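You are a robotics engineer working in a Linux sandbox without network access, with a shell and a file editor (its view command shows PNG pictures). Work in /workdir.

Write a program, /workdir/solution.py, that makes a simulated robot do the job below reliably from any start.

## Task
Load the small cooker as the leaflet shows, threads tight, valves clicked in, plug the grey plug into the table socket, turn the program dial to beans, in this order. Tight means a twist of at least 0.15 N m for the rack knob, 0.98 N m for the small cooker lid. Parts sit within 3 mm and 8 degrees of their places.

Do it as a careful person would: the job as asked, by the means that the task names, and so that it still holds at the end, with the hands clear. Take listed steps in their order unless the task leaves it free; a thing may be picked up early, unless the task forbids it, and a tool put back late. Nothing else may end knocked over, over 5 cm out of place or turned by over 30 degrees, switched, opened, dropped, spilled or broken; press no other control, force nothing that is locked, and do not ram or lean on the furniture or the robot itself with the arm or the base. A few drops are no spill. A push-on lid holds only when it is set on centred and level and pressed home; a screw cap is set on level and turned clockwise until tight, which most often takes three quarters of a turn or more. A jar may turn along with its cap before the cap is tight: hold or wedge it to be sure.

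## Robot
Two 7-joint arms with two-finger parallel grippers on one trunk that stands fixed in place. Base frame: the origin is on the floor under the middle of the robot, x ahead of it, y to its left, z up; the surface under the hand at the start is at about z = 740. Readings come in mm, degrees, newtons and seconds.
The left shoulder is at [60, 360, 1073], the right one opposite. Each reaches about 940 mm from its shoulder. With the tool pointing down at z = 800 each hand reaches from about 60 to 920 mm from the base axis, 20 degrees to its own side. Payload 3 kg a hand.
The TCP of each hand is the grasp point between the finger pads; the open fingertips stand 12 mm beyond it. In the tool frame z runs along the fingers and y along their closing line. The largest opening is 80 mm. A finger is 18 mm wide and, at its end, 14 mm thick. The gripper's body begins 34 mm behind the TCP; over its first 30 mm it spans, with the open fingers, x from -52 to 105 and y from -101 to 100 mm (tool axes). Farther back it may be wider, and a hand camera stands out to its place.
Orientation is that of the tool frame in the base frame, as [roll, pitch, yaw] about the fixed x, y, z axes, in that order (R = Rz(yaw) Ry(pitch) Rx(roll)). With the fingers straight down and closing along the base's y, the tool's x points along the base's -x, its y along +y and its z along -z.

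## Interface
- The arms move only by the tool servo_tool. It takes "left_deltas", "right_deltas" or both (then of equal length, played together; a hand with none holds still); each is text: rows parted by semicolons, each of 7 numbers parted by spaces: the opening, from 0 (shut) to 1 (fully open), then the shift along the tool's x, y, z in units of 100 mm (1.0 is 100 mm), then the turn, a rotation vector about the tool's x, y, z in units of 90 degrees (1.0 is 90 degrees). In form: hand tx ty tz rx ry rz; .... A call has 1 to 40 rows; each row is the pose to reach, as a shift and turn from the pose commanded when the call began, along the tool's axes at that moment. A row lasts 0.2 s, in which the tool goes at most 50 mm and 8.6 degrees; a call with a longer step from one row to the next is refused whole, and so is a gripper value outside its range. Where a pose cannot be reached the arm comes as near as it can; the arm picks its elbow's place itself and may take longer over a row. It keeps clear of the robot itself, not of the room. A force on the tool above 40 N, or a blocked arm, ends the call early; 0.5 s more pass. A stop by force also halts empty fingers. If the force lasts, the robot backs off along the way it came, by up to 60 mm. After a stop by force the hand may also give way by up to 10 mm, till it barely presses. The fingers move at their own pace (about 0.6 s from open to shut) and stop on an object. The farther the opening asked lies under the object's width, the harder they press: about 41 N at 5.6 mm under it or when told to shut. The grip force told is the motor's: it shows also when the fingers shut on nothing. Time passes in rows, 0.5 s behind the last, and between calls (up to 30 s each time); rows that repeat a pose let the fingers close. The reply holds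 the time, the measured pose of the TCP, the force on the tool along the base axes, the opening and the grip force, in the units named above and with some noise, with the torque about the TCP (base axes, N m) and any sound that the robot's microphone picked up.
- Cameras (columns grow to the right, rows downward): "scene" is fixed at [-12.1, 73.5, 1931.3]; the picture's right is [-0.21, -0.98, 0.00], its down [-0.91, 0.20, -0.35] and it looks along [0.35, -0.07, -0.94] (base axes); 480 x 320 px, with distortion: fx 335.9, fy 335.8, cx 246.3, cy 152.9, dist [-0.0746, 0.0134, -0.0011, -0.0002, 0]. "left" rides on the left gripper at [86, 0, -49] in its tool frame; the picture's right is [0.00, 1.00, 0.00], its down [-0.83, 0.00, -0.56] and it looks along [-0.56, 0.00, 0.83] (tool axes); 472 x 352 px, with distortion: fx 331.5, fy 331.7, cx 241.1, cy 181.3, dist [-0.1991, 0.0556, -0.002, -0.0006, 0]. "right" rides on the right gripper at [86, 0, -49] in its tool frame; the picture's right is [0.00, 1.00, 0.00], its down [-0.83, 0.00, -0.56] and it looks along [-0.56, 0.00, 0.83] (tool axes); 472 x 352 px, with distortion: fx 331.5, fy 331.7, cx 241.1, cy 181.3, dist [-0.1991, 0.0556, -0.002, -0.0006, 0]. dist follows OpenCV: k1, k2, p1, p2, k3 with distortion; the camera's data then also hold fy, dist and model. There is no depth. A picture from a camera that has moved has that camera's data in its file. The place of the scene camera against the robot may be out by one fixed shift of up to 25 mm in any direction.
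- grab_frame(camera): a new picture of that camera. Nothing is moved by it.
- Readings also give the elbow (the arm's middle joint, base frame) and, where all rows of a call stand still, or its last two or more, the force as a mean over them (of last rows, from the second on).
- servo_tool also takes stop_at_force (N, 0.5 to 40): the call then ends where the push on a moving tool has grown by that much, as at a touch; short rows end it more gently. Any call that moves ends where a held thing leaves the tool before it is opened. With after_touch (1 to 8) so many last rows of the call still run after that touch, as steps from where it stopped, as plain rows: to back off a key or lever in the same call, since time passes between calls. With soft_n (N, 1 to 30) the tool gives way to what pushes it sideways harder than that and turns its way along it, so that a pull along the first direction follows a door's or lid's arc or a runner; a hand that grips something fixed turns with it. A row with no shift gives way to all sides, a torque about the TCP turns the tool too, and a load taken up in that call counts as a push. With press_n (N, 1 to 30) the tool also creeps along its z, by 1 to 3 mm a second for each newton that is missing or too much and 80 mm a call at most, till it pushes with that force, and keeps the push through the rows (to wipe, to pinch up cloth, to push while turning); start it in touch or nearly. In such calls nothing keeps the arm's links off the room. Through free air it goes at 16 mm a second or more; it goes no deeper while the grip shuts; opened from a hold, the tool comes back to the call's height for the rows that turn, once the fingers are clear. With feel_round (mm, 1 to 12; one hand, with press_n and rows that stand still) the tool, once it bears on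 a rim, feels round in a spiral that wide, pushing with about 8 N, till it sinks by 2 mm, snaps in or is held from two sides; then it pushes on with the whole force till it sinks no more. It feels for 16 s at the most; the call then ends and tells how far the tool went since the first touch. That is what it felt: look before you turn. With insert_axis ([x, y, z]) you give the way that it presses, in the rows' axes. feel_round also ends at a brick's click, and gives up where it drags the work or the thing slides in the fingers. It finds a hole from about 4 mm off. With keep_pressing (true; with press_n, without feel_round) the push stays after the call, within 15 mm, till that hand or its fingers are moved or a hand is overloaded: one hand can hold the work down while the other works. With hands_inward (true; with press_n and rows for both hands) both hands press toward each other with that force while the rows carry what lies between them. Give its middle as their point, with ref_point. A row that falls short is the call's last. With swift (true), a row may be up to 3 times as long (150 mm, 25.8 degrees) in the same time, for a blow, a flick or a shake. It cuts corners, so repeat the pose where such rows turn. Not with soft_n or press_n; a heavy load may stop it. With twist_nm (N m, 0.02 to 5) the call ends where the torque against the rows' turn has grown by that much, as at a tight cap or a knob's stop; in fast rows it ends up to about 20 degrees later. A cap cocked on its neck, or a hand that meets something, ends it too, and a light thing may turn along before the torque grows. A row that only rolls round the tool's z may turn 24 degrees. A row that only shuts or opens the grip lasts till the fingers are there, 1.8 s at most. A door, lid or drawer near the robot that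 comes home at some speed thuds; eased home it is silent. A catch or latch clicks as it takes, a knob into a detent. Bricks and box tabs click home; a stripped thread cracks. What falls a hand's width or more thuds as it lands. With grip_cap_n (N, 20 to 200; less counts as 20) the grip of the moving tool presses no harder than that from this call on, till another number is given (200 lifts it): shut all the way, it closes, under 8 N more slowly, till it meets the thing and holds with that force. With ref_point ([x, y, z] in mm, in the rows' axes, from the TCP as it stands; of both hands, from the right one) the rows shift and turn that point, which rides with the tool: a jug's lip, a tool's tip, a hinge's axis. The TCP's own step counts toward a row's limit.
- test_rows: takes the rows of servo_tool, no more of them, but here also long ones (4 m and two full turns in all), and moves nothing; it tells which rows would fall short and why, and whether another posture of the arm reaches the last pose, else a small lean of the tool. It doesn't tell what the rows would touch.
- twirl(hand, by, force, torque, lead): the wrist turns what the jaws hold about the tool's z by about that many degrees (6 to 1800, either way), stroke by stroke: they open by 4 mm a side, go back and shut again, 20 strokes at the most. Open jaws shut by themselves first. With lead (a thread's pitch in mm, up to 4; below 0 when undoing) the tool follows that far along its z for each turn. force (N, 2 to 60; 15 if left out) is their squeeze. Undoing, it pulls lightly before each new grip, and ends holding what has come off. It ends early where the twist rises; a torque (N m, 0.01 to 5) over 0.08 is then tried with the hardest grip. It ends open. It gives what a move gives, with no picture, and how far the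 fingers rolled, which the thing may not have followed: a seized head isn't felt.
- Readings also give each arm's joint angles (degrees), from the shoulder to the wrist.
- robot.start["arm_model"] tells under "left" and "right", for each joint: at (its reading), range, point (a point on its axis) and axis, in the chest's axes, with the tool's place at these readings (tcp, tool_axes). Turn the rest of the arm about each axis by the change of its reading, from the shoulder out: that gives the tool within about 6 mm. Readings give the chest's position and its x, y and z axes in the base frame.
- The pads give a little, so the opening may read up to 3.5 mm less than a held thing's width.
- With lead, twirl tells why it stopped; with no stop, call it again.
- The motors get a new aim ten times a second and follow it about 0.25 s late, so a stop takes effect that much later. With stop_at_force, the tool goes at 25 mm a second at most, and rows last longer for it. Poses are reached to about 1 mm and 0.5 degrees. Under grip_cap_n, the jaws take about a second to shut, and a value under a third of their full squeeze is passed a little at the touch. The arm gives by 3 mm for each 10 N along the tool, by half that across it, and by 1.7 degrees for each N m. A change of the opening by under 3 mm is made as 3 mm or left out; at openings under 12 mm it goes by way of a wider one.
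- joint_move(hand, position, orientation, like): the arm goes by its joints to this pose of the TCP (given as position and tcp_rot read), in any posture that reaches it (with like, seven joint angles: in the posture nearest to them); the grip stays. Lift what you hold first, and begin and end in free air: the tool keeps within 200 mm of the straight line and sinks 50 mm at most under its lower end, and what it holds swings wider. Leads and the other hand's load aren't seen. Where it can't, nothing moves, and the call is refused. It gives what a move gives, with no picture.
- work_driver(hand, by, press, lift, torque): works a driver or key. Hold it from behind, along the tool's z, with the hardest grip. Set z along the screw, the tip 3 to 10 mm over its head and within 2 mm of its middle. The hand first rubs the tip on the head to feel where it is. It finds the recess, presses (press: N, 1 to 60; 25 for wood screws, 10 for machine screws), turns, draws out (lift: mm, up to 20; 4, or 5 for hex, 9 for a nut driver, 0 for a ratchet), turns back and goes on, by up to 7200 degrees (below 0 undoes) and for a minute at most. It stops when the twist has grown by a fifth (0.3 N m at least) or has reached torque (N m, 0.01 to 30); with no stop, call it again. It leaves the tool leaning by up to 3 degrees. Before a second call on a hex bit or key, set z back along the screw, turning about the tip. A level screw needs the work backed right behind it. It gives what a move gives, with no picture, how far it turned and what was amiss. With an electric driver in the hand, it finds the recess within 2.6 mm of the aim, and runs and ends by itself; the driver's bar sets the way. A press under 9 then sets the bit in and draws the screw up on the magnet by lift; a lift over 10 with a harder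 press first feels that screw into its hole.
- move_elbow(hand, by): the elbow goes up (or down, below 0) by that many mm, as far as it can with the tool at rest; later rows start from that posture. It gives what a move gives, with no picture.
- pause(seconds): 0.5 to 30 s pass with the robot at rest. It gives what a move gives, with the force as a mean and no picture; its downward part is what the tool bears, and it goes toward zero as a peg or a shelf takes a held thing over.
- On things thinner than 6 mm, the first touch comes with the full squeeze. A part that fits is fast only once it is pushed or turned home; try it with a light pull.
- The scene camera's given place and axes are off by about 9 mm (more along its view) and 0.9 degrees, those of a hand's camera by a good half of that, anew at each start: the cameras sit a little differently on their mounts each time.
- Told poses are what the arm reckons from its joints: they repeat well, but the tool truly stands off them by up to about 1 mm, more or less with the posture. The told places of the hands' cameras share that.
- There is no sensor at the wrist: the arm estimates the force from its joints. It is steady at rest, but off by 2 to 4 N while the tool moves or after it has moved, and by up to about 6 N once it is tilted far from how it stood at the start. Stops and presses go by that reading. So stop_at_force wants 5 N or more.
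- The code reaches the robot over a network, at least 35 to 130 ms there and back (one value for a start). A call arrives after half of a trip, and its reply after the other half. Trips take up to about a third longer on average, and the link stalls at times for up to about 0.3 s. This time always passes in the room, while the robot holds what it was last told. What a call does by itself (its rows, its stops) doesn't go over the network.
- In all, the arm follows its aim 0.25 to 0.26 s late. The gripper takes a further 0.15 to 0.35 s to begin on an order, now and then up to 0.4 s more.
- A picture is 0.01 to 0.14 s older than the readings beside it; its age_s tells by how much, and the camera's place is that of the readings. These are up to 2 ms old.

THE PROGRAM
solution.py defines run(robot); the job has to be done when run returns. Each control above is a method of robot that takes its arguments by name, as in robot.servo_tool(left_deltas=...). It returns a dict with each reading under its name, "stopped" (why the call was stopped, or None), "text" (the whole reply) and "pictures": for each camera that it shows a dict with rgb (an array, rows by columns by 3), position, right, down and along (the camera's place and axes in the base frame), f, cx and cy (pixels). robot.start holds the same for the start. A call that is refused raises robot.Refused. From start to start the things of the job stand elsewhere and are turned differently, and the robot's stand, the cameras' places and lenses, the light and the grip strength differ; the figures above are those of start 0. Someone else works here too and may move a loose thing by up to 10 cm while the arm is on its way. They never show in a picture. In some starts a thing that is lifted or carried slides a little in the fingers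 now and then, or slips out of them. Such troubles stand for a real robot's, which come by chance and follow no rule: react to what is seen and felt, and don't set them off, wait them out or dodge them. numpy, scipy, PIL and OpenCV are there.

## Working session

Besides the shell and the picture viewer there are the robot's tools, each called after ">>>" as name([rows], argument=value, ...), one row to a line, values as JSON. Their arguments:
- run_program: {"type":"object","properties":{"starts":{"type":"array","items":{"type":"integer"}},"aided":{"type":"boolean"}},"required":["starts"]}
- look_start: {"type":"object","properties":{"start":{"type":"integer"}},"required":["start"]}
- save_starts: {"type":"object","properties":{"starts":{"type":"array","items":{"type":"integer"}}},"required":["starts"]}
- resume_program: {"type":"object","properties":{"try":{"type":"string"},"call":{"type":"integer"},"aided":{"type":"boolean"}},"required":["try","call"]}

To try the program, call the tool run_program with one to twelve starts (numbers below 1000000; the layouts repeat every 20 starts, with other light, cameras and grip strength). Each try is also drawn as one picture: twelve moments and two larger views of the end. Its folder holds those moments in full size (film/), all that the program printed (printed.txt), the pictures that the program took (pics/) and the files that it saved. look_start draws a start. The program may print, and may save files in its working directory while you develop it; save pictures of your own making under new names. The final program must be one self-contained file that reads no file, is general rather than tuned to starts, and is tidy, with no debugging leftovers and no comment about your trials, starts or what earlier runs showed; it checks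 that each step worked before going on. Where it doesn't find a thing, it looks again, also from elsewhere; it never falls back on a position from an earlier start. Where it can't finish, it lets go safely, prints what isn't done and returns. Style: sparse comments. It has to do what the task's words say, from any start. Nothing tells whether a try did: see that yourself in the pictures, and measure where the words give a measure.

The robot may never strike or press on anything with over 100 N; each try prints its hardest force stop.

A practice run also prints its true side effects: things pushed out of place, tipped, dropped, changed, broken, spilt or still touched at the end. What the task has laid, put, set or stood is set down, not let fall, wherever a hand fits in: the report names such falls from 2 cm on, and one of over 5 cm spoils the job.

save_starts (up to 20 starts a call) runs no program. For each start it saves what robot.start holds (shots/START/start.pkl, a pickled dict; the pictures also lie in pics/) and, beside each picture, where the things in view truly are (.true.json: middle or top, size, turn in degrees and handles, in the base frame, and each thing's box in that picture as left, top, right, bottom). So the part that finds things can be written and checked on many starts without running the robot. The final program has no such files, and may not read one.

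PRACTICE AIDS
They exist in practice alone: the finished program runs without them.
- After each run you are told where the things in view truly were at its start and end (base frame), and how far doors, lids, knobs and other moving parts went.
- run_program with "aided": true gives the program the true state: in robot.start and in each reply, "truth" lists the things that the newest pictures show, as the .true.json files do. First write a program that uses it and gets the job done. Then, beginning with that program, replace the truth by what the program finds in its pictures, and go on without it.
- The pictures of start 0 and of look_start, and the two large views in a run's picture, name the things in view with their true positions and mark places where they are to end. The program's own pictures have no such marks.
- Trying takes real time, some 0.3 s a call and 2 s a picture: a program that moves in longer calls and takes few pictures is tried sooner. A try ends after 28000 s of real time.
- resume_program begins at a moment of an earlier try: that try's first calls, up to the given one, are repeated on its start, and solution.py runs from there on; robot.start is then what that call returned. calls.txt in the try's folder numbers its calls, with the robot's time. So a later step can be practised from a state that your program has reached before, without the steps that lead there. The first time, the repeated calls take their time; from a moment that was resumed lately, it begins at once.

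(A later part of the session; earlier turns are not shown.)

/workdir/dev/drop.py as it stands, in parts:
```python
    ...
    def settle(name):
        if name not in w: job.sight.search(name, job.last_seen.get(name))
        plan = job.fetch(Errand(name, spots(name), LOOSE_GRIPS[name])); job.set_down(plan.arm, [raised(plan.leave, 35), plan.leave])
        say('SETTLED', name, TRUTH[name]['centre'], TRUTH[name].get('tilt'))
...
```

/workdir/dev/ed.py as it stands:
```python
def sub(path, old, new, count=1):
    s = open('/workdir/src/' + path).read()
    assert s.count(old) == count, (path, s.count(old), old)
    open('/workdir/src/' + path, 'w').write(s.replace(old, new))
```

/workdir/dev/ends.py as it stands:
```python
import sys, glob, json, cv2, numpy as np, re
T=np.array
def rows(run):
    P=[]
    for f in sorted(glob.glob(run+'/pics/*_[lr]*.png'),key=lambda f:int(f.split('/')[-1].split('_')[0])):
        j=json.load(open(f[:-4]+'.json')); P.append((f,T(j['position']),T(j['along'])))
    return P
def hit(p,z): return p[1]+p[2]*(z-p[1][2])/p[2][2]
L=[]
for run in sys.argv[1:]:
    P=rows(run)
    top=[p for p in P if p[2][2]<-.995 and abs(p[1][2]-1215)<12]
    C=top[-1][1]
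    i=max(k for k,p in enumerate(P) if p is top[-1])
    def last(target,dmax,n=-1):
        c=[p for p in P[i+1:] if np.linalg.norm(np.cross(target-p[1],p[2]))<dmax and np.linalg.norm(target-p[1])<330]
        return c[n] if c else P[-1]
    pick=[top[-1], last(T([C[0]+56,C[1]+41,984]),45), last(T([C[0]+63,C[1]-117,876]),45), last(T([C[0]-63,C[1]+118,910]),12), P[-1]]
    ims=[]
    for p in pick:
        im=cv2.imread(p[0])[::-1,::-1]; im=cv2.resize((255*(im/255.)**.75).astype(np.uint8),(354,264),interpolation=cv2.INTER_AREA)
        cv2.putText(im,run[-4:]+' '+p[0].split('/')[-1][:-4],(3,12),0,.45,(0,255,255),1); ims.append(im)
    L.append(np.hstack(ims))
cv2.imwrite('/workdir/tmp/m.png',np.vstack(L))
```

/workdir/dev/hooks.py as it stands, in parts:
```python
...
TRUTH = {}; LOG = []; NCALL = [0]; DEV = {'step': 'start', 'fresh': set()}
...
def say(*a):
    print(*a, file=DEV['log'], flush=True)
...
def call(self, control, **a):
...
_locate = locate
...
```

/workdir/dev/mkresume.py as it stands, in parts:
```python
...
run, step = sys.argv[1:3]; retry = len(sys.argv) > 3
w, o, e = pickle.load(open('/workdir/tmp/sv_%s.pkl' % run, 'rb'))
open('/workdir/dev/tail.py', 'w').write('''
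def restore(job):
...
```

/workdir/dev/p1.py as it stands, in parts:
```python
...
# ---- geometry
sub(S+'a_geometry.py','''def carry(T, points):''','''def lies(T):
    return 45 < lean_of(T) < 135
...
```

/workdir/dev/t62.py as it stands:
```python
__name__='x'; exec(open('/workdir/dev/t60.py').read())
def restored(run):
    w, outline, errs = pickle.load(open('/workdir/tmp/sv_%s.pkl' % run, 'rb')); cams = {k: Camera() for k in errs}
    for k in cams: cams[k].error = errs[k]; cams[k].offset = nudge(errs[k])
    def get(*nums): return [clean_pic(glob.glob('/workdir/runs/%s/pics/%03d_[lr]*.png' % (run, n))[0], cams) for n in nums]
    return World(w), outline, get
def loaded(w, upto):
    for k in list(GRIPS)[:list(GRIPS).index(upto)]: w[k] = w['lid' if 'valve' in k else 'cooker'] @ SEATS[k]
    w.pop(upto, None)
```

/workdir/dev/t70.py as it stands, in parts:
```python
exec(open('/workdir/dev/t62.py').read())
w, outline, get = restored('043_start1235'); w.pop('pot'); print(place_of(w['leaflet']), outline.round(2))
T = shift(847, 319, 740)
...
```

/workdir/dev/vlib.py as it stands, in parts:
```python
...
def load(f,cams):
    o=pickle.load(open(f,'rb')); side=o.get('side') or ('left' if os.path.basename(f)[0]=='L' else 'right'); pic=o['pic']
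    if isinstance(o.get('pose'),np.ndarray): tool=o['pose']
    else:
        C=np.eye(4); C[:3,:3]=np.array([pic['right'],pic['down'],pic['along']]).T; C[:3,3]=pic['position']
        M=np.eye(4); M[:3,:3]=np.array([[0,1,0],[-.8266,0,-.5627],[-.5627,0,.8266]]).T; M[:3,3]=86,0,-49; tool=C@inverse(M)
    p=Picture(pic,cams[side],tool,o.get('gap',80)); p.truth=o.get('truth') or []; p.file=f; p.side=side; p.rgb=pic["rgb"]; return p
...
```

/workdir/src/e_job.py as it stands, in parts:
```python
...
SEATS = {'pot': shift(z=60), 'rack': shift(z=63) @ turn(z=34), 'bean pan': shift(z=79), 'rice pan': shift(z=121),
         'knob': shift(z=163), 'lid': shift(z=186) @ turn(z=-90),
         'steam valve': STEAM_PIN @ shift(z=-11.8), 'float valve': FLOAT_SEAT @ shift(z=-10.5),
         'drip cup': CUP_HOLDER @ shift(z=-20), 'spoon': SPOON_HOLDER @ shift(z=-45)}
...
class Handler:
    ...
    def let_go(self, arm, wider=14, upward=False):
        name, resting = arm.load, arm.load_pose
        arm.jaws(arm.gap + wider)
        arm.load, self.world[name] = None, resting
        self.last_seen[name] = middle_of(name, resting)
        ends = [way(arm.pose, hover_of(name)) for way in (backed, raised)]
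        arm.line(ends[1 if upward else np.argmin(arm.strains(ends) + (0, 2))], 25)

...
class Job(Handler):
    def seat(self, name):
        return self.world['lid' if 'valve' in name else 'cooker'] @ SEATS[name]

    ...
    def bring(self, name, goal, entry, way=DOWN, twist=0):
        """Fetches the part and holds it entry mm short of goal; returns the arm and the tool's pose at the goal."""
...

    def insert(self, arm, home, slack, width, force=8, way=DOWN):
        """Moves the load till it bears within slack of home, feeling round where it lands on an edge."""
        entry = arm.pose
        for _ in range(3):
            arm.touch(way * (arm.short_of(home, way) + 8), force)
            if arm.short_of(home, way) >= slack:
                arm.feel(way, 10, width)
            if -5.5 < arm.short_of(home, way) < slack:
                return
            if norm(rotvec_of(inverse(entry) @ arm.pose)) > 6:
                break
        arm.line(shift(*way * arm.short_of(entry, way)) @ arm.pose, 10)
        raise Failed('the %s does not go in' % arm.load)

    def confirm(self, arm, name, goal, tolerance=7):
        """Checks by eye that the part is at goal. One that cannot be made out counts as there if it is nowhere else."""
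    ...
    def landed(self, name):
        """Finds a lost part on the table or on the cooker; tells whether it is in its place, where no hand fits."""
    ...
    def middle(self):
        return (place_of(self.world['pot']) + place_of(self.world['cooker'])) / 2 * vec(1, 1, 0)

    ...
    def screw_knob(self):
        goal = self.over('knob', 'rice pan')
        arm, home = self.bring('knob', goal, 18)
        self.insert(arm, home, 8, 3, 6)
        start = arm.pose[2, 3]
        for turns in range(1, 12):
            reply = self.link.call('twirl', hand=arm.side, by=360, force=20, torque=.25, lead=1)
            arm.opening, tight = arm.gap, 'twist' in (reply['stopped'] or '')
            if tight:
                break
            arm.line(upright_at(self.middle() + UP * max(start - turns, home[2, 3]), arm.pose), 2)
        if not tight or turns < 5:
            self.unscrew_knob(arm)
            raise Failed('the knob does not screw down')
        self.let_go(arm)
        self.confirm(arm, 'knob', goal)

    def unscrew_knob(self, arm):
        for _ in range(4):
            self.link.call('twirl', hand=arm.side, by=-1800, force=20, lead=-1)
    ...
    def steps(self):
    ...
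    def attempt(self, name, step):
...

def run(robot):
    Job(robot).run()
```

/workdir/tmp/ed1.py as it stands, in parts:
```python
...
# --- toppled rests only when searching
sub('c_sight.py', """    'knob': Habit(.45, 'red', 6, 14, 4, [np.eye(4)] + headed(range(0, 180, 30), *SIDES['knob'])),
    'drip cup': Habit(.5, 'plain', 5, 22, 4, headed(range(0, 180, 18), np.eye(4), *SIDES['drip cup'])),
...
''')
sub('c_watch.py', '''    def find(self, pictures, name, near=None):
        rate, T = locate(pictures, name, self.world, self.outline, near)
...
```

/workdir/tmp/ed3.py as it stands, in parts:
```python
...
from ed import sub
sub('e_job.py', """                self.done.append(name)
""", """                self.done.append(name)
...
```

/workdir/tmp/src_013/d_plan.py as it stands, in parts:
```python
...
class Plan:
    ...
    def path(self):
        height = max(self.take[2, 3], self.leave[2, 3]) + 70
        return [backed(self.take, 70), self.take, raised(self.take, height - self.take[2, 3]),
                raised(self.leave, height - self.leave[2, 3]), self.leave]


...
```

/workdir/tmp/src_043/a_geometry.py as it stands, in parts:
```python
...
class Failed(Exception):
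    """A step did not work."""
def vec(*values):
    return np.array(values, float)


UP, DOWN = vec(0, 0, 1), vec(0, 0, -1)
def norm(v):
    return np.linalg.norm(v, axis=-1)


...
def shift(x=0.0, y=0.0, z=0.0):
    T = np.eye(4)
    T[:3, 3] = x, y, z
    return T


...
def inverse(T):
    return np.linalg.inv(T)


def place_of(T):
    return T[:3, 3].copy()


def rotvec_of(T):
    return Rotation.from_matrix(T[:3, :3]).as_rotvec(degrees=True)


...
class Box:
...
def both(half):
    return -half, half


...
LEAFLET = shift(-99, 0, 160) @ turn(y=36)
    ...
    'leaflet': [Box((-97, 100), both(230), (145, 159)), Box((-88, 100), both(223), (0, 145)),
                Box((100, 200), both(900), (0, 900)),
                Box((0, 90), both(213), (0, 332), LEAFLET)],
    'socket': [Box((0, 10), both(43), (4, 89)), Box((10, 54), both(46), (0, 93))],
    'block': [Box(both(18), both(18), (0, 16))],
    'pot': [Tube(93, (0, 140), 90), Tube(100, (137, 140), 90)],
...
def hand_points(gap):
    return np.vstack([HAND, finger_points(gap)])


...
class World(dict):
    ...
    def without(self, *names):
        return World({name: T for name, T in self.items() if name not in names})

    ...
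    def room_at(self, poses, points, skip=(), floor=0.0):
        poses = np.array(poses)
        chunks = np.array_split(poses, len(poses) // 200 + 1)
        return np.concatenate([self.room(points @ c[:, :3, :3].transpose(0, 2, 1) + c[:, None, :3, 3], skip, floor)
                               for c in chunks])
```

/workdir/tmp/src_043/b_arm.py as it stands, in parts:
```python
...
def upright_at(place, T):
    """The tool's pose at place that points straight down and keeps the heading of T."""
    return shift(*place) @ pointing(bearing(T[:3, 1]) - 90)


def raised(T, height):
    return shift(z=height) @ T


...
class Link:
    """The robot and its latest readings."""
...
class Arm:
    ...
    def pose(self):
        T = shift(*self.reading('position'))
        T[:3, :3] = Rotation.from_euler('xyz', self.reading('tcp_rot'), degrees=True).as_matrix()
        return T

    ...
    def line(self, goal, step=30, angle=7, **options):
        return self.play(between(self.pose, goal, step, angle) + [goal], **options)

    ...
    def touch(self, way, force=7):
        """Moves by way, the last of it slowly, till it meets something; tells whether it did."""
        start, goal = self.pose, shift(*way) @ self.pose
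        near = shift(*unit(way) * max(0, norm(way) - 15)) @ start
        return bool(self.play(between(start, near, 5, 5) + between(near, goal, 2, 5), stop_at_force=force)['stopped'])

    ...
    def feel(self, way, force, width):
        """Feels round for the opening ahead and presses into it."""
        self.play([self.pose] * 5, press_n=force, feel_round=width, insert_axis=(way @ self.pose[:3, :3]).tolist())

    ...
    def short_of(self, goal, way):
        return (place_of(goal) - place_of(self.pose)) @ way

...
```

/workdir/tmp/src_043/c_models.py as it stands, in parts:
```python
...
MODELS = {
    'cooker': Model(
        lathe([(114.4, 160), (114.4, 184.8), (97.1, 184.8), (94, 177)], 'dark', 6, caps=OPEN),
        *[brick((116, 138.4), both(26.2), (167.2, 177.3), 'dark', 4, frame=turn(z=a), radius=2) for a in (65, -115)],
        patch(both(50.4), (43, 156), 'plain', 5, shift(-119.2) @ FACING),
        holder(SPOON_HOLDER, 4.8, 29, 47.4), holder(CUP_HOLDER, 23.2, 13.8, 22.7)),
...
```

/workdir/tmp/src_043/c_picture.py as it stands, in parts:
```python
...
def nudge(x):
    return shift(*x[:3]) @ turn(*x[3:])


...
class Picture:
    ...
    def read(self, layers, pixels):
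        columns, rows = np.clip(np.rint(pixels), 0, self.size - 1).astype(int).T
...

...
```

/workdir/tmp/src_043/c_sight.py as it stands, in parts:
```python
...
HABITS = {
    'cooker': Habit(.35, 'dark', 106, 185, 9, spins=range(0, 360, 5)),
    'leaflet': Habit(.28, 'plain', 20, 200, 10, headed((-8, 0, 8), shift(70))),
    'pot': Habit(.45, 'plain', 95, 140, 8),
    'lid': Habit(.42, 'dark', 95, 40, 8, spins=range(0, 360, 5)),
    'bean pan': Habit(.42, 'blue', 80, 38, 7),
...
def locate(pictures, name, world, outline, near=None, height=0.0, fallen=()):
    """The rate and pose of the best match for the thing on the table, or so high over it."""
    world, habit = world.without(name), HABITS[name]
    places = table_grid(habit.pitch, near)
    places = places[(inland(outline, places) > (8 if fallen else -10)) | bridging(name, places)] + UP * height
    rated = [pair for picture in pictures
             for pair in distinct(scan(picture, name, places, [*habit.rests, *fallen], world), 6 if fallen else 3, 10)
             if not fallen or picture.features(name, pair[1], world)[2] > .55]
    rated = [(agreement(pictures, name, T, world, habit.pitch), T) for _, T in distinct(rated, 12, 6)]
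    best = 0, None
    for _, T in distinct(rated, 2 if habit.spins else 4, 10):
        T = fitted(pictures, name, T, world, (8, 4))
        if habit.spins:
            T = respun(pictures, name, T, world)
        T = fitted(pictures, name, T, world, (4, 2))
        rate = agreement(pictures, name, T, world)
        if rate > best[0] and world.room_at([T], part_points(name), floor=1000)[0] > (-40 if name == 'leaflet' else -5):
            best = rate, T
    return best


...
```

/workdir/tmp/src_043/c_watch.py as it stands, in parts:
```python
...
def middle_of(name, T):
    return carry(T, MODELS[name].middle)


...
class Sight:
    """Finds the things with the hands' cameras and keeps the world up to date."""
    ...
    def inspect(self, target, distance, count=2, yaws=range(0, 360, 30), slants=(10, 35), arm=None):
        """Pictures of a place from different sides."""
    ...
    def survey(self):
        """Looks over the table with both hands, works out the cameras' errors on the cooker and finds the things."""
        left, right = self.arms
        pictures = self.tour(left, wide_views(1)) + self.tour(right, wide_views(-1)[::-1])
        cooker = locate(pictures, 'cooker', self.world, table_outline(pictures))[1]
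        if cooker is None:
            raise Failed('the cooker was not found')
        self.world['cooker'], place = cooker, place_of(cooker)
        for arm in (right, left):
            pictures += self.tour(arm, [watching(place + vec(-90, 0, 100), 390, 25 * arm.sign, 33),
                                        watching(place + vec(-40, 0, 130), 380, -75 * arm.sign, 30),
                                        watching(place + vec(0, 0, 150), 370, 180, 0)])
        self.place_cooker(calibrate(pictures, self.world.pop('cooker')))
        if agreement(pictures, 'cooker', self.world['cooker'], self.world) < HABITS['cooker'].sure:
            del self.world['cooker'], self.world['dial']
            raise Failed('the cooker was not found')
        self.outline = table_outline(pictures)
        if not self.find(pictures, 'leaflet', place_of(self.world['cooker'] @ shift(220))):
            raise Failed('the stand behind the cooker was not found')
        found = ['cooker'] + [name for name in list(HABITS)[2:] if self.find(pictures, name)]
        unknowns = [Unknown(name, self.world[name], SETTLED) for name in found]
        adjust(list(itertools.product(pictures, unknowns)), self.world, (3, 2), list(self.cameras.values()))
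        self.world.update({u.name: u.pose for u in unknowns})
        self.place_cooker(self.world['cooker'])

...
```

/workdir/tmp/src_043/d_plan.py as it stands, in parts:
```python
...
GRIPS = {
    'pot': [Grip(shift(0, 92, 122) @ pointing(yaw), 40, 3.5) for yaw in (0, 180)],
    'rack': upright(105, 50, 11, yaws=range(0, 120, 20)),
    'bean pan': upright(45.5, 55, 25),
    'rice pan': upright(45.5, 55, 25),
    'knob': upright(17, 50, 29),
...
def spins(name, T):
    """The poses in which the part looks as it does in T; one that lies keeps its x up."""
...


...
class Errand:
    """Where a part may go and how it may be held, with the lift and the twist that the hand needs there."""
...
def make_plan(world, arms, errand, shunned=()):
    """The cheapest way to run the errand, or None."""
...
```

```bash
cd /workdir; export OMP_NUM_THREADS=1 OPENBLAS_NUM_THREADS=1; cat > tmp/e.py <<'EOF'
import sys; sys.path.insert(0, '/workdir/dev')
from ed import sub
sub('a_geometry.py', '''                Box((100, 200), both(900), (0, 900)),
                Box((0, 90), both(213), (0, 332), LEAFLET)],
''', '''                Box((0, 90), both(213), (0, 332), LEAFLET)],
    'wall': [Box((100, 200), both(900), (0, 900))],
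''')
sub('c_sight.py', '''    world, habit = world.without(name), HABITS[name]
    places = table_grid''', '''    world, habit = world.without(name, 'wall'), HABITS[name]  # the wall may stand farther back than is assumed
    places = table_grid''')
sub('c_watch.py', '''            raise Failed('the stand behind the cooker was not found')
''', '''            raise Failed('the stand behind the cooker was not found')
        self.world['wall'] = self.world['leaflet']
''')
sub('e_job.py', '''    def insert(self, arm, home, slack, width, force=8, way=DOWN):
        """Moves the load till it bears within slack of home, feeling round where it lands on an edge."""
        entry = arm.pose
        for _ in range(3):
            arm.touch(way * (arm.short_of(home, way) + 8), force)
            if arm.short_of(home, way) >= slack:
                arm.feel(way, 10, width)
            if -5.5 < arm.short_of(home, way) < slack:
                return
            if norm(rotvec_of(inverse(entry) @ arm.pose)) > 6:
                break
        arm.line(shift(*way * arm.short_of(entry, way)) @ arm.pose, 10)
        raise Failed('the %s does not go in' % arm.load)
''', '''    def settle(self, arm, home, slack, width, force, way=DOWN):
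        """Moves the load in, feeling round where it lands on an edge; tells whether it got within slack of home."""
        entry, clicks = arm.pose, self.link.clicks
        for _ in range(3):
            arm.touch(way * (arm.short_of(home, way) + 8), force)
            if arm.short_of(home, way) >= slack:
                arm.feel(way, 10, width)
            if -5.5 < arm.short_of(home, way) < slack or self.link.clicks > clicks:
                return True
            if norm(rotvec_of(inverse(entry) @ arm.pose)) > 6:
                break
        return False

    def insert(self, arm, home, slack, width, force=8, way=DOWN):
        entry = arm.pose
        if not self.settle(arm, home, slack, width, force, way):
            arm.line(shift(*way * arm.short_of(entry, way)) @ arm.pose, 10)
            raise Failed('the %s does not go in' % arm.load)
''')
sub('e_job.py', '''        arm, home = self.bring('knob', goal, 18)
        self.insert(arm, home, 8, 3, 6)
        start = arm.pose[2, 3]
        for turns in range(1, 12):
            reply = self.link.call('twirl', hand=arm.side, by=360, force=20, torque=.25, lead=1)
            arm.opening, tight = arm.gap, 'twist' in (reply['stopped'] or '')
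            if tight:
                break
            arm.line(upright_at(self.middle() + UP * max(start - turns, home[2, 3]), arm.pose), 2)
        if not tight or turns < 5:
            self.unscrew_knob(arm)
            raise Failed('the knob does not screw down')
        self.let_go(arm)
        self.confirm(arm, 'knob', goal)

    def unscrew_knob(self, arm):
''', '''        arm, home = self.bring('knob', goal, 24)
        home = self.sound_post(arm, home)
        if not (self.settle(arm, home, 8.3, 3, 6) and self.tighten_knob(arm, home)):
            self.unscrew_knob(arm)
            raise Failed('the knob does not screw down')
        self.let_go(arm)
        self.confirm(arm, 'knob', goal)

    def sound_post(self, arm, home):
        """The knob may have slid in the fingers, so home is corrected by a touch on the post, beside the bore."""
        arm.line(arm.pose @ shift(y=8))
        if arm.touch(DOWN * 20, 6):
            home = raised(home, arm.short_of(home, DOWN) - 11)
        arm.line(raised(arm.pose, 6))
        arm.line(raised(home, 17))
        return home

    def tighten_knob(self, arm, home):
        """Tells whether the knob came tight, and only after the whole length of the thread."""
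        start = arm.pose[2, 3]
        for turns in range(1, 12):
            reply = self.link.call('twirl', hand=arm.side, by=360, force=20, torque=.25, lead=1)
            arm.opening = arm.gap
            if 'twist' in (reply['stopped'] or ''):
                return turns >= 5
            arm.line(upright_at(self.middle() + UP * max(start - turns, home[2, 3]), arm.pose), 2)
        return False

    def unscrew_knob(self, arm):
        """Even a knob that was only set on may have caught the thread, and would take the rack along."""
''')
EOF
python tmp/e.py; awk 'length > 120 {print FILENAME": "FNR}' src/*.py; grep -n "'leaflet'" src/*.py
python - <<'EOF'
import pickle, numpy as np
def tail(run, body):
    w, o, e = pickle.load(open('/workdir/tmp/sv_%s.pkl' % run, 'rb')); w['wall'] = w['leaflet']
    return '''
def restored(robot, step):
    DEV['log'] = open('log.txt', 'w'); DEV['t0'] = time.time(); job = Job(robot)
    job.world.update({k: np.array(v) for k, v in %r.items()}); job.sight.outline = np.array(%r)
    for arm, e in zip(job.arms, %r):
        c = job.sight.cameras[arm]; c.error = np.array(e); c.offset = nudge(c.error)
    names = list(job.steps())
    for name in names[:names.index(step)]:
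        job.done.append(name)
        if name in SEATS: job.world[name] = job.seat(name)
    return job
''' % ({k: v.tolist() for k, v in w.items()}, o.tolist(), [e['left'].tolist(), e['right'].tolist()]) + body
open('/workdir/dev/tail.py', 'w').write(tail('043_start1236', '''
def run(robot):
    job = restored(robot, 'knob'); L = job.arms[0]; L.opening, L.load, L.width = 0, 'knob', L.gap; del job.world['knob']
    L.in_hand = inverse(GRIPS['knob'][0].tool); home = raised(L.pose, -18); L.line(raised(home, 24))
    def shot():
        job.link.call('grab_frame', camera='left')
        for k in ('knob', 'rack'): say('   ', k, {f: TRUTH[k].get(f) for f in ('centre', 'tilt', 'yaw', 'foot_top_z')})
    say('SOUND'); home = job.sound_post(L, home); say('home', place_of(home))
    say('UNSCREW ON THE EDGE'); L.line(raised(home, 17) @ shift(y=4)); L.touch(DOWN * 12, 6); job.unscrew_knob(L); say(L.holding); L.line(raised(home, 25)); shot()
    L.line(raised(home, 17)); say('SETTLE', job.settle(L, home, 8.3, 3, 6))
    say('UNSCREW WHEN CAUGHT'); job.unscrew_knob(L); say(L.holding); L.line(raised(L.pose, 18), 5); shot()
    home = upright_at(place_of(home), L.pose); L.line(raised(home, 24)); home = job.sound_post(L, home); say('home', place_of(home))
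    say('SETTLE', job.settle(L, home, 8.3, 3, 6)); say('TIGHT', job.tighten_knob(L, home)); job.let_go(L); shot()
'''))
open('/workdir/dev/tail2.py', 'w').write(tail('043_start1235', '''
def run(robot):
    job = restored(robot, 'pot'); del job.world['pot']; job.last_seen['pot'] = vec(640, 250, 1000); DEV['step'] = 'pot'
    job.landed('pot'); job.attempt('pot', job.load_pot)
'''))
EOF
dev/build.sh dev/hooks.py dev/tail.py; awk '$1>=50 && $1<=80{printf "%s:%s:%s ", $1, $2, substr($4,1,5)}' runs/043_start1235/calls.txt
```

```text
src/a_geometry.py:188:    'leaflet': [Box((-97, 100), both(230), (145, 159)), Box((-88, 100), both(223), (0, 145)),
src/c_models.py:108:    'leaflet': Model(patch(both(213), (0, 332), 'plain', 10, LEAFLET @ FACING),
src/c_sight.py:32:    'leaflet': Habit(.28, 'plain', 20, 200, 10, headed((-8, 0, 8), shift(70))),
src/c_sight.py:157:        if rate > best[0] and world.room_at([T], part_points(name), floor=1000)[0] > (-40 if name == 'leaflet' else -5):
src/c_watch.py:121:        if not self.find(pictures, 'leaflet', place_of(self.world['cooker'] @ shift(220))):
src/c_watch.py:123:        self.world['wall'] = self.world['leaflet']
src/d_plan.py:213:    stand = World(leaflet=world['leaflet'])  # its place is known less well, so it gets a wider berth
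2367 solution.py
50:64.7:servo 51:64.7:grab_ 52:94.8:test_ 53:99.2:servo 54:99.2:grab_ 55:100.7:servo 56:103.6:servo 57:105.2:servo 58:108.3:servo 59:108.6:test_ 60:109.9:servo 61:111.0:servo 62:112.8:servo 63:114.0:servo 64:114.2:test_ 65:118.2:servo 66:118.3:test_ 67:122.9:servo 68:123.0:grab_ 69:123.2:test_ 70:127.6:servo 71:128.5:servo 72:128.7:test_ 73:132.3:servo 74:133.2:servo 75:133.3:grab_ 76:133.7:test_ 77:136.1:servo 78:136.2:grab_ 79:136.4:test_ 80:139.3:servo 
```

>>> resume_program(try="043_start1236", call=153, aided=true)

```text
start 1236: the program ran to its end; ended at 558 s after 38 calls; force stops 0; side effects: none; picture: runs/045_start1236/film.png
truly, at the start (base frame, mm): small inner pot middle [685.0, 215.0, 810.0], turned -95.0 degrees; pan rack middle [371.0, 28.0, 796.0], turned 9.0 degrees; bean pan middle [702.0, 454.0, 761.0], turned 95.0 degrees; rice pan middle [422.0, 369.0, 761.0], turned 11.0 degrees; drip cup middle [333.0, -240.0, 761.0], turned 108.0 degrees; rice spoon middle [482.0, -657.0, 747.0], turned -87.0 degrees; rack knob middle [427.0, 201.0, 751.0], turned -38.0 degrees; small cooker lid middle [437.0, -426.0, 786.0], turned -13.0 degrees; steam valve middle [433.0, 144.0, 752.0], turned 80.0 degrees; float valve middle [435.0, -200.0, 747.0], turned -176.0 degrees; grey plug middle [685.0, -544.0, 752.0], turned -90.0 degrees; table socket middle [792.0, -544.0, 787.0], turned -90.0 degrees; program dial middle [463.0, -124.0, 827.0], turned to 0.0 degrees (shut 0.0, open 210.0); small cooker middle [588.0, -126.0, 832.0], turned -90.0 degrees; leaflet middle [878.0, -124.0, 1033.0], turned -90.0 degrees; pin block middle [370.0, -159.0, 748.0], turned -90.0 degrees
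truly, at the end (base frame, mm): small inner pot middle [588.0, -125.0, 870.0], turned -97.0 degrees; bean pan middle [587.0, -124.0, 840.0], turned -159.0 degrees; rice pan middle [587.0, -125.0, 882.0], turned 120.0 degrees; drip cup middle [333.0, -240.0, 761.0], turned 108.0 degrees; rice spoon middle [482.0, -657.0, 747.0], turned -87.0 degrees; rack knob middle [587.0, -125.0, 914.0], turned 54.0 degrees; small cooker lid middle [437.0, -426.0, 786.0], turned -13.0 degrees; steam valve middle [433.0, 144.0, 752.0], turned 80.0 degrees; grey plug middle [685.0, -544.0, 752.0], turned -90.0 degrees; table socket middle [792.0, -544.0, 787.0], turned -90.0 degrees; program dial middle [463.0, -124.0, 827.0], turned to 0.0 degrees (shut 0.0, open 210.0); small cooker middle [588.0, -126.0, 832.0], turned -90.0 degrees; leaflet middle [878.0, -124.0, 1033.0], turned -90.0 degrees; pin block middle [370.0, -159.0, 748.0], turned -90.0 degrees; small cooker cord middle [677.0, -374.0, 748.0]
truly, parts that move: program dial turns from 0 (shut) to 210 (open) degrees: 0 at the start, 0 to 0 on the way, 0 at the end
```

```bash
cd /workdir; cut -c1-330 runs/045_start1236/log.txt | sed 's/stopped in row \([0-9]*\).*force on the tool changed.*/STOP \1/'
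```

```text
#1 t296 servo_ l  p[588.4, -123.2, 944.1] r[179.7, 0.0, 135.0] F[0.2, -0.6, -1.0] M[0.16, 0.05, -0.13] gap 28.7 q[36, 37, 8, 84, -6, 59, 1] 
SOUND
#2 t297 servo_ l  p[594.4, -117.8, 943.9] r[179.7, 0.0, 135.0] F[-0.5, -1.1, -0.7] M[0.25, 0.01, -0.17] gap 28.7 q[36, 37, 8, 84, -6, 60, 0] 
#3 t299 servo_ l {'stop_at_force': 6} p[594.1, -117.8, 935.7] r[179.7, 0.0, 135.0] F[0.5, -1.7, 0.9] M[0.31, 0.08, -0.22] gap 28.7 q[36, 38, 8, 84, -6, 59, 0] STOP 5
#4 t300 servo_ l  p[594.3, -117.5, 941.7] r[179.7, 0.1, 135.0] F[0.5, -2.5, -0.5] M[0.38, 0.11, -0.07] gap 28.7 q[36, 37, 8, 84, -6, 59, 0] 
#5 t301 servo_ l  p[588.3, -123.4, 942.0] r[179.7, -0.3, 134.7] F[0.4, -1.2, 0.6] M[0.18, 0.08, -0.04] gap 28.7 q[36, 38, 8, 84, -6, 60, 0] 
home [ 588.5 -123.3  924.7]
UNSCREW ON THE EDGE
#6 t302 servo_ l  p[591.3, -120.2, 941.9] r[179.6, 0.2, 135.2] F[-1.2, -0.7, 0.4] M[0.23, -0.11, -0.14] gap 28.7 q[36, 37, 8, 84, -6, 59, 1] 
#7 t304 servo_ l {'stop_at_force': 6} p[590.5, -121.4, 933.8] r[179.7, 0.2, 135.1] F[-1.4, -1.7, 0.6] M[0.11, -0.18, -0.2] gap 28.7 q[36, 38, 8, 84, -6, 58, 1] STOP 7
#8 t311 twirl l {'by': -1800, 'force': 20, 'lead': -1} p[590.5, -118.7, 940.7] r[180.0, 0.3, -114.9] F[-0.4, -3.4, -0.6] M[0.37, -0.1, -0.1] gap 29.1 q[50, 37, -10, 84, 7, 59, 103] fingers rolled: -110.0 | strokes: 2 | stopped: it has come off its thread and is still held
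True
#9 t315 servo_ l  p[588.2, -123.7, 949.9] r[179.7, 0.1, 135.3] F[-0.1, -1.7, 0.4] M[0.31, -0.06, -0.26] gap 28.7 q[36, 37, 9, 84, -6, 60, 1] 
    knob {'centre': [588.0, -124.0, 940.0], 'tilt': 0, 'yaw': -40.0, 'foot_top_z': [929.0, 951.0]}
    rack {'centre': [591.0, -122.0, 859.0], 'tilt': 0, 'yaw': 34.0, 'foot_top_z': [803.0, 915.0]}
#11 t316 servo_ l  p[588.9, -122.8, 941.1] r[179.7, 0.1, 134.9] F[0.3, -1.3, 1.6] M[0.16, -0.16, -0.15] gap 28.7 q[36, 37, 9, 84, -6, 59, 1] 
#12 t318 servo_ l {'stop_at_force': 6} p[590.2, -122.0, 929.9] r[179.8, 0.1, 134.9] F[1.4, 0.8, 2.4] M[0.24, 0.0, -0.09] gap 28.7 q[36, 38, 9, 84, -7, 58, 1] STOP 5
SETTLE True
UNSCREW WHEN CAUGHT
#13 t333 twirl l {'by': -1800, 'force': 20, 'lead': -1} p[590.0, -122.2, 934.5] r[179.8, 0.2, -115.5] F[-0.8, -2.0, -0.2] M[0.24, -0.03, -0.26] gap 28.7 q[50, 38, -10, 84, 7, 59, 103] fingers rolled: -111.0 | strokes: 3 | stopped: it has come off its thread and is still held
True
#14 t335 servo_ l  p[590.0, -122.0, 952.1] r[179.8, 0.2, -115.5] F[0.3, -2.5, 0.2] M[0.34, -0.22, -0.22] gap 28.7 q[50, 37, -10, 83, 6, 61, 103] 
    knob {'centre': [589.0, -124.0, 943.0], 'tilt': 0, 'yaw': 66.0, 'foot_top_z': [932.0, 954.0]}
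    rack {'centre': [589.0, -124.0, 859.0], 'tilt': 0, 'yaw': 138.0, 'foot_top_z': [803.0, 915.0]}
#16 t336 servo_ l  p[588.9, -123.8, 949.4] r[179.8, 0.2, -115.5] F[0.2, -1.1, 0.3] M[0.08, -0.15, -0.12] gap 28.7 q[50, 37, -10, 83, 6, 61, 104] 
#17 t337 servo_ l  p[581.1, -120.1, 948.9] r[179.8, 0.2, -115.5] F[0.8, -1.1, 0.0] M[0.22, -0.04, -0.18] gap 28.7 q[50, 36, -10, 86, 6, 60, 104] 
#18 t339 servo_ l {'stop_at_force': 6} p[581.3, -120.4, 935.4] r[-180.0, 0.1, -115.5] F[1.1, -2.2, 0.5] M[0.23, -0.16, -0.04] gap 28.7 q[50, 36, -10, 86, 6, 58, 104] STOP 9
#19 t340 servo_ l  p[580.8, -120.3, 941.1] r[-180.0, 0.2, -115.5] F[0.6, -2.7, -0.3] M[0.42, -0.1, -0.12] gap 28.7 q[50, 36, -10, 86, 6, 58, 104] 
#20 t341 servo_ l  p[588.6, -123.1, 941.4] r[179.9, -0.4, -115.5] F[0.4, -0.9, 0.0] M[0.19, -0.03, -0.17] gap 28.7 q[50, 38, -9, 84, 7, 59, 103] 
home [ 588.5 -123.3  924.4]
#21 t342 servo_ l {'stop_at_force': 6} p[589.4, -122.5, 933.3] r[179.9, -0.3, -115.5] F[2.3, -0.7, 0.0] M[0.25, 0.08, -0.01] gap 28.7 q[49, 38, -9, 84, 7, 58, 103] STOP 4
#22 t360 servo_ l {'press_n': 10, 'feel_round': 3} p[589.3, -124.1, 929.5] r[-179.5, -0.2, -116.0] F[3.8, 2.3, 10.6] M[0.43, -0.01, -0.09] gap 28.7 q[49, 38, -9, 84, 6, 57, 103] the left tool went since the first touch: [-0.5, -1.5, 0.0]
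SETTLE True
#23 t380 twirl l {'by': 360, 'force': 20, 'torque': 0.25, 'lead': 1} p[586.5, -127.1, 928.5] r[-179.7, -0.3, 65.0] F[0.3, -1.1, 0.7] M[0.18, 0.06, -0.11] gap 45.1 q[26, 41, 23, 83, -17, 60, -63] fingers rolled: 360.0 | strokes: 3
#24 t381 servo_ l  p[589.1, -124.5, 928.4] r[-179.7, -0.3, 65.0] F[-0.9, -0.2, 0.8] M[0.13, -0.16, -0.22] gap 45.1 q[25, 41, 23, 83, -17, 60, -63] 
#25 t412 twirl l {'by': 360, 'force': 20, 'torque': 0.25, 'lead': 1} p[586.0, -126.7, 927.7] r[-179.4, -0.1, 64.8] F[0.8, -2.8, 0.3] M[0.41, -0.12, -0.28] gap 45.1 q[26, 41, 22, 83, -17, 60, -64] fingers rolled: 360.0 | strokes: 4
#26 t413 servo_ l  p[588.2, -125.2, 927.6] r[-179.9, 0.0, 64.7] F[0.8, -3.0, 0.7] M[0.23, -0.03, -0.18] gap 45.1 q[25, 41, 22, 84, -17, 59, -64] 
#27 t444 twirl l {'by': 360, 'force': 20, 'torque': 0.25, 'lead': 1} p[585.9, -126.4, 926.6] r[-179.6, 0.5, 64.8] F[1.6, 0.4, 1.3] M[-0.02, 0.14, -0.17] gap 45.1 q[25, 41, 22, 84, -16, 59, -64] fingers rolled: 360.0 | strokes: 4
#28 t445 servo_ l  p[588.0, -125.0, 926.2] r[180.0, -0.2, 64.4] F[-0.7, -0.3, 1.2] M[0.04, -0.15, -0.2] gap 45.1 q[26, 41, 22, 84, -17, 59, -64] 
#29 t476 twirl l {'by': 360, 'force': 20, 'torque': 0.25, 'lead': 1} p[586.0, -125.7, 924.8] r[179.5, -0.3, 64.6] F[-1.4, -0.3, 0.3] M[0.14, -0.14, -0.13] gap 44.9 q[26, 40, 22, 85, -17, 58, -63] fingers rolled: 360.0 | strokes: 4
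#30 t477 servo_ l  p[587.9, -124.8, 925.7] r[-180.0, -0.4, 64.6] F[-1.1, -1.2, 0.0] M[0.36, -0.11, -0.17] gap 44.9 q[26, 41, 22, 84, -17, 59, -64] 
#31 t509 twirl l {'by': 360, 'force': 20, 'torque': 0.25, 'lead': 1} p[585.9, -124.8, 924.0] r[179.7, -0.5, 63.7] F[-0.8, -1.2, 1.1] M[0.27, -0.17, -0.19] gap 45.1 q[26, 40, 22, 84, -17, 58, -64] fingers rolled: 360.0 | strokes: 4
#32 t510 servo_ l  p[588.6, -125.2, 924.3] r[-179.9, 0.2, 64.1] F[0.0, -1.6, 0.9] M[0.27, -0.07, -0.16] gap 45.1 q[25, 41, 22, 84, -17, 59, -65] 
#33 t540 twirl l {'by': 360, 'force': 20, 'torque': 0.25, 'lead': 1} p[586.4, -124.9, 922.9] r[-179.5, 0.3, 64.1] F[2.0, 0.4, 1.1] M[-0.06, 0.07, -0.08] gap 44.9 q[25, 41, 22, 84, -16, 59, -64] fingers rolled: 360.0 | strokes: 4
#34 t541 servo_ l  p[588.0, -124.8, 924.5] r[-180.0, 0.4, 64.1] F[1.4, -0.1, 0.7] M[0.04, 0.09, -0.2] gap 44.9 q[25, 41, 22, 84, -16, 59, -65] 
#35 t555 twirl l {'by': 360, 'force': 20, 'torque': 0.25, 'lead': 1} p[586.9, -123.9, 924.4] r[179.9, 0.4, 50.9] F[1.6, 0.5, 0.8] M[-0.01, 0.13, -0.23] gap 45.1 q[23, 41, 25, 84, -18, 59, -77] fingers rolled: 2.0 | strokes: 2 | stopped: the twist at the wrist rose to the torque asked for
TIGHT True
#36 t556 servo_ l  p[586.9, -123.9, 924.4] r[179.9, 0.4, 50.9] F[1.5, 0.7, 0.8] M[-0.03, 0.12, -0.23] gap 59.0 q[23, 41, 25, 84, -18, 59, -77] 
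#37 t558 servo_ l  p[586.7, -123.2, 994.0] r[179.9, 0.4, 50.9] F[-0.4, -3.1, -0.2] M[0.26, -0.01, -0.18] gap 59.0 q[23, 36, 26, 81, -16, 66, -78] 
    knob {'centre': [587.0, -125.0, 914.0], 'tilt': 0, 'yaw': 54.0, 'foot_top_z': [903.0, 925.0]}
    rack {'centre': [589.0, -124.0, 859.0], 'tilt': 0, 'yaw': 138.0, 'foot_top_z': [803.0, 915.0]}
```

```bash
cd /workdir; export OMP_NUM_THREADS=1 OPENBLAS_NUM_THREADS=1; cat > dev/t70.py <<'EOF'
exec(open('/workdir/dev/t62.py').read())
w, outline, get = restored('043_start1235'); w.pop('pot'); w['wall'] = w['leaflet']
P = get(99, 102, 106, 109); r, T = _locate(P, 'pot', w, outline); print(r, place_of(T)); w['pot'] = T
link = Link(type('R', (), dict(start=pickle.load(open('/workdir/shots/15/start.pkl', 'rb'))))()); arms = [Arm(link, s, w) for s in ('left', 'right')]
goal = raised(w['cooker'] @ SEATS['pot'], 17); p = make_plan(w, arms, Errand('pot', spins('pot', goal), GRIPS['pot'], 146)); print(p.arm.side, p.cost, place_of(p.take), place_of(p.leave))
s = Sight(link, arms, w); s.tour = lambda arm, poses: poses
for d in (190, 250, 330): print(d, len(s.inspect(middle_of('pot', T), d + MODELS['pot'].size, 2, slants=(20, 40))))
print(w.room_at([p.take], hand_points(40), ['pot'], floor=15))
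EOF
python dev/t70.py; grep -h "SPOON" runs/04[2]*/log.txt runs/03[3-8]*/log.txt | cut -c1-120 | head -50; sed -n "/'spoon': Model/,/^    '/p" src/c_models.py; grep -n "holder\|HOLDER" src/c_models.py
```

```text
0.8516365012218676 [847.13 318.08 740.  ]
left 8.655020496426461 [756.78 335.43 862.  ] [451.85  -0.49 939.  ]
190 2
250 2
330 2
[60.]
   SPOON True lean -0.0 [-1.5 -0.  84.3] true [-1.7  0.7 85.4] 0
   SPOON True lean 2.3 [ 2.9 -0.8 83.9] true [ 1.3 -0.1 85.4] 3
   SPOON True lean -0.4 [-1.1 -1.  85.9] true [-2.3 -0.5 85.4] 0
   SPOON True lean 1.5 [ 1.9  1.5 83.9] true [ 3.   0.9 85.4] 2
   SPOON True lean -2.3 [-3.7  0.6 84.7] true [-3.7  1.1 85.4] 2
   SPOON True lean 1.9 [ 1.3  0.5 84.9] true [ 3.   0.9 85.4] 2
   SPOON True lean -0.2 [-1.1  0.3 86. ] true [-0.6  0.5 85.4] 0
   SPOON True lean 2.5 [ 2.2  0.6 83.8] true [ 2.7 -0.6 85.4] 3
   SPOON True lean -0.1 [-1.3 -0.7 86.1] true [-1.7 -0.5 85.4] 0
   SPOON True lean -2.0 [-3.4  0.5 83.7] true [-2.  -0.1 85.4] 2
   SPOON True lean -2.7 [-3.7  0.3 84.5] true [-2.9  0.4 85.4] 3
   SPOON True lean -0.2 [ 0.   1.3 86.1] true [ 0.7  0.8 85.4] 0
   SPOON True lean 2.5 [ 1.6  1.1 85.2] true [ 3.8  0.2 85.4] 2
   SPOON True lean -2.4 [-3.1  0.7 84.7] true [-2.  -0.1 85.4] 2
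   SPOON True lean 2.3 [ 1.4  0.7 85.4] true [ 3.8  0.2 85.4] 2
   SPOON True lean 3.0 [ 2.   0.6 85.2] true [ 3.8  0.2 85.4] 3
   SPOON True lean -2.7 [-3.4  1.  84.8] true [-2.9  0.4 85.4] 2
   SPOON True lean -2.9 [-3.3  0.6 84.7] true [-2.9  0.4 85.4] 3
   SPOON True lean -0.2 [ 0.4  1.2 86. ] true [ 1.6  0.3 85.4] 0
   SPOON True lean 2.1 [ 1.6  0.9 85. ] true [ 3.8  0.2 85.4] 2
   SPOON True lean -0.4 [-1.1  1.3 85.9] true [-0.7  0.4 85.4] 0
   SPOON True lean -3.3 [-3.3  1.  84.6] true [-2.9  0.4 85.4] 3
   SPOON True lean -0.1 [ 0.1  1.5 86.2] true [ 1.6  0.3 85.4] 0
   SPOON True lean -2.6 [-3.4  0.5 84.6] true [-2.9  0.4 85.4] 2
   SPOON True lean 2.6 [ 1.8  0.7 85.3] true [ 3.8  0.2 85.4] 2
   SPOON True lean -2.1 [-3.1  0.5 85. ] true [-2.  -0.1 85.4] 2
   SPOON True lean -0.2 [-0.   1.3 85.7] true [ 0.2 -0.1 85.4] 0
   SPOON True lean -2.0 [-3.7  0.4 83.9] true [-2.2  0.  85.4] 2
   SPOON True lean -0.2 [-0.2  1.2 86. ] true [ 0.5  0.8 85.4] 0
   SPOON True lean 3.9 [ 2.6  0.4 85.1] true [ 4.5 -0.2 85.4] 4
   SPOON True lean -0.5 [-1.3  0.7 85.1] true [-0.8  0.4 85.4] 0
   SPOON True lean -3.8 [-4.6  0.6 84.5] true [-3.1  0.5 85.4] 4
   SPOON True lean -0.1 [ 0.4  1.6 85.9] true [ 1.4  0.4 85.4] 0
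   SPOON True lean 3.6 [ 2.5  0.7 85. ] true [ 4.5 -0.2 85.4] 3
   SPOON True lean -0.5 [-1.   0.6 85.1] true [-0.8  0.4 85.4] 0
   SPOON True lean 3.2 [ 2.9  0.6 84.6] true [ 3.6  0.3 85.4] 3
   SPOON True lean -0.2 [-0.6  1.3 85.5] true [ 0.  -0.1 85.4] 0
   SPOON True lean -3.8 [-4.1  0.7 84.5] true [-3.1  0.5 85.4] 4
   SPOON True lean -0.0 [ 0.7  1.6 86.3] true [ 1.4  0.4 85.4] 0
   SPOON True lean 2.9 [ 2.5  0.6 84.6] true [ 3.6  0.3 85.4] 3
   SPOON True lean -0.2 [-0.7  0.9 86. ] true [ 0.  -0.1 85.4] 0
   SPOON True lean -3.9 [-4.4  0.6 84.3] true [-4.4  0.1 85.4] 4
   SPOON True lean 0.3 [ 0.5  1.5 86. ] true [ 1.4  0.4 85.4] 0
    'spoon': Model(loft([oblong(both(x), both(y), z, 1.5) for x, y, z in [
        (2, 13.2, 0), (2, 19.8, 3.5), (2, 25.4, 11), (2, 25.4, 54), (6.7, 8.8, 73.5), (6.7, 8.8, 168.6)]], 'white', 3)),
    'plug': Model(
81:def holder(frame, x, y, depth):
105:        holder(SPOON_HOLDER, 4.8, 29, 47.4), holder(CUP_HOLDER, 23.2, 13.8, 22.7)),
```

```bash
cd /workdir; python dev/ends.py runs/043_start1230 runs/043_start1238 runs/043_start1239 runs/043_start1232; for s in 1238 1239 1230; do tail -75 runs/043_start$s/calls.txt | head -40 | awk '{printf "%s:%s:%s ", $1, $2, substr($4,1,5)}'; echo; done
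```

```text
330:787.6:test_ 331:789.8:servo 332:794.8:joint 333:795.0:test_ 334:797.7:servo 335:797.8:grab_ 336:799.3:servo 337:802.5:servo 338:804.2:servo 339:806.2:servo 340:806.8:test_ 341:814.2:servo 342:815.2:servo 343:816.2:servo 344:818.7:servo 345:822.0:servo 346:823.5:servo 347:825.3:servo 348:825.6:test_ 349:829.3:servo 350:829.4:grab_ 351:829.7:test_ 352:834.0:servo 353:834.1:grab_ 354:834.4:test_ 355:837.2:servo 356:837.3:grab_ 357:837.9:test_ 358:843.7:servo 359:843.9:grab_ 360:845.2:servo 361:848.2:servo 362:849.8:servo 363:851.9:servo 364:852.0:test_ 365:853.5:servo 366:854.5:servo 367:856.4:servo 368:858.6:servo 369:860.7:servo 
415:943.7:grab_ 416:944.2:test_ 417:950.0:servo 418:951.0:servo 419:951.1:grab_ 420:952.4:servo 421:955.4:servo 422:957.0:servo 423:959.0:servo 424:959.1:test_ 425:960.5:servo 426:961.5:servo 427:963.2:servo 428:965.5:servo 429:967.3:servo 430:968.7:servo 431:968.8:grab_ 432:969.3:test_ 433:969.4:test_ 434:969.5:test_ 435:969.6:test_ 436:969.8:test_ 437:969.9:test_ 438:970.0:test_ 439:970.1:test_ 440:970.2:test_ 441:970.3:test_ 442:970.4:test_ 443:970.5:test_ 444:971.1:test_ 445:971.2:test_ 446:971.3:test_ 447:971.4:test_ 448:971.5:test_ 449:971.6:test_ 450:971.8:test_ 451:971.9:test_ 452:972.0:test_ 453:972.1:test_ 454:972.2:test_ 
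470:996.5:servo 471:998.1:servo 472:1000.1:servo 473:1000.2:test_ 474:1001.5:servo 475:1002.5:servo 476:1003.5:servo 477:1005.8:servo 478:1009.1:servo 479:1010.5:servo 480:1012.2:servo 481:1012.5:test_ 482:1016.0:servo 483:1016.1:grab_ 484:1016.3:test_ 485:1021.9:servo 486:1022.8:servo 487:1023.0:test_ 488:1026.1:servo 489:1026.2:grab_ 490:1026.3:test_ 491:1029.2:servo 492:1029.3:grab_ 493:1029.7:test_ 494:1036.7:servo 495:1036.7:grab_ 496:1037.9:servo 497:1040.9:servo 498:1042.8:servo 499:1044.8:servo 500:1044.9:test_ 501:1046.5:servo 502:1047.6:servo 503:1049.3:servo 504:1051.4:servo 505:1053.8:servo 506:1055.2:servo 507:1055.3:grab_ 508:1055.6:test_ 509:1055.7:test_ 
```

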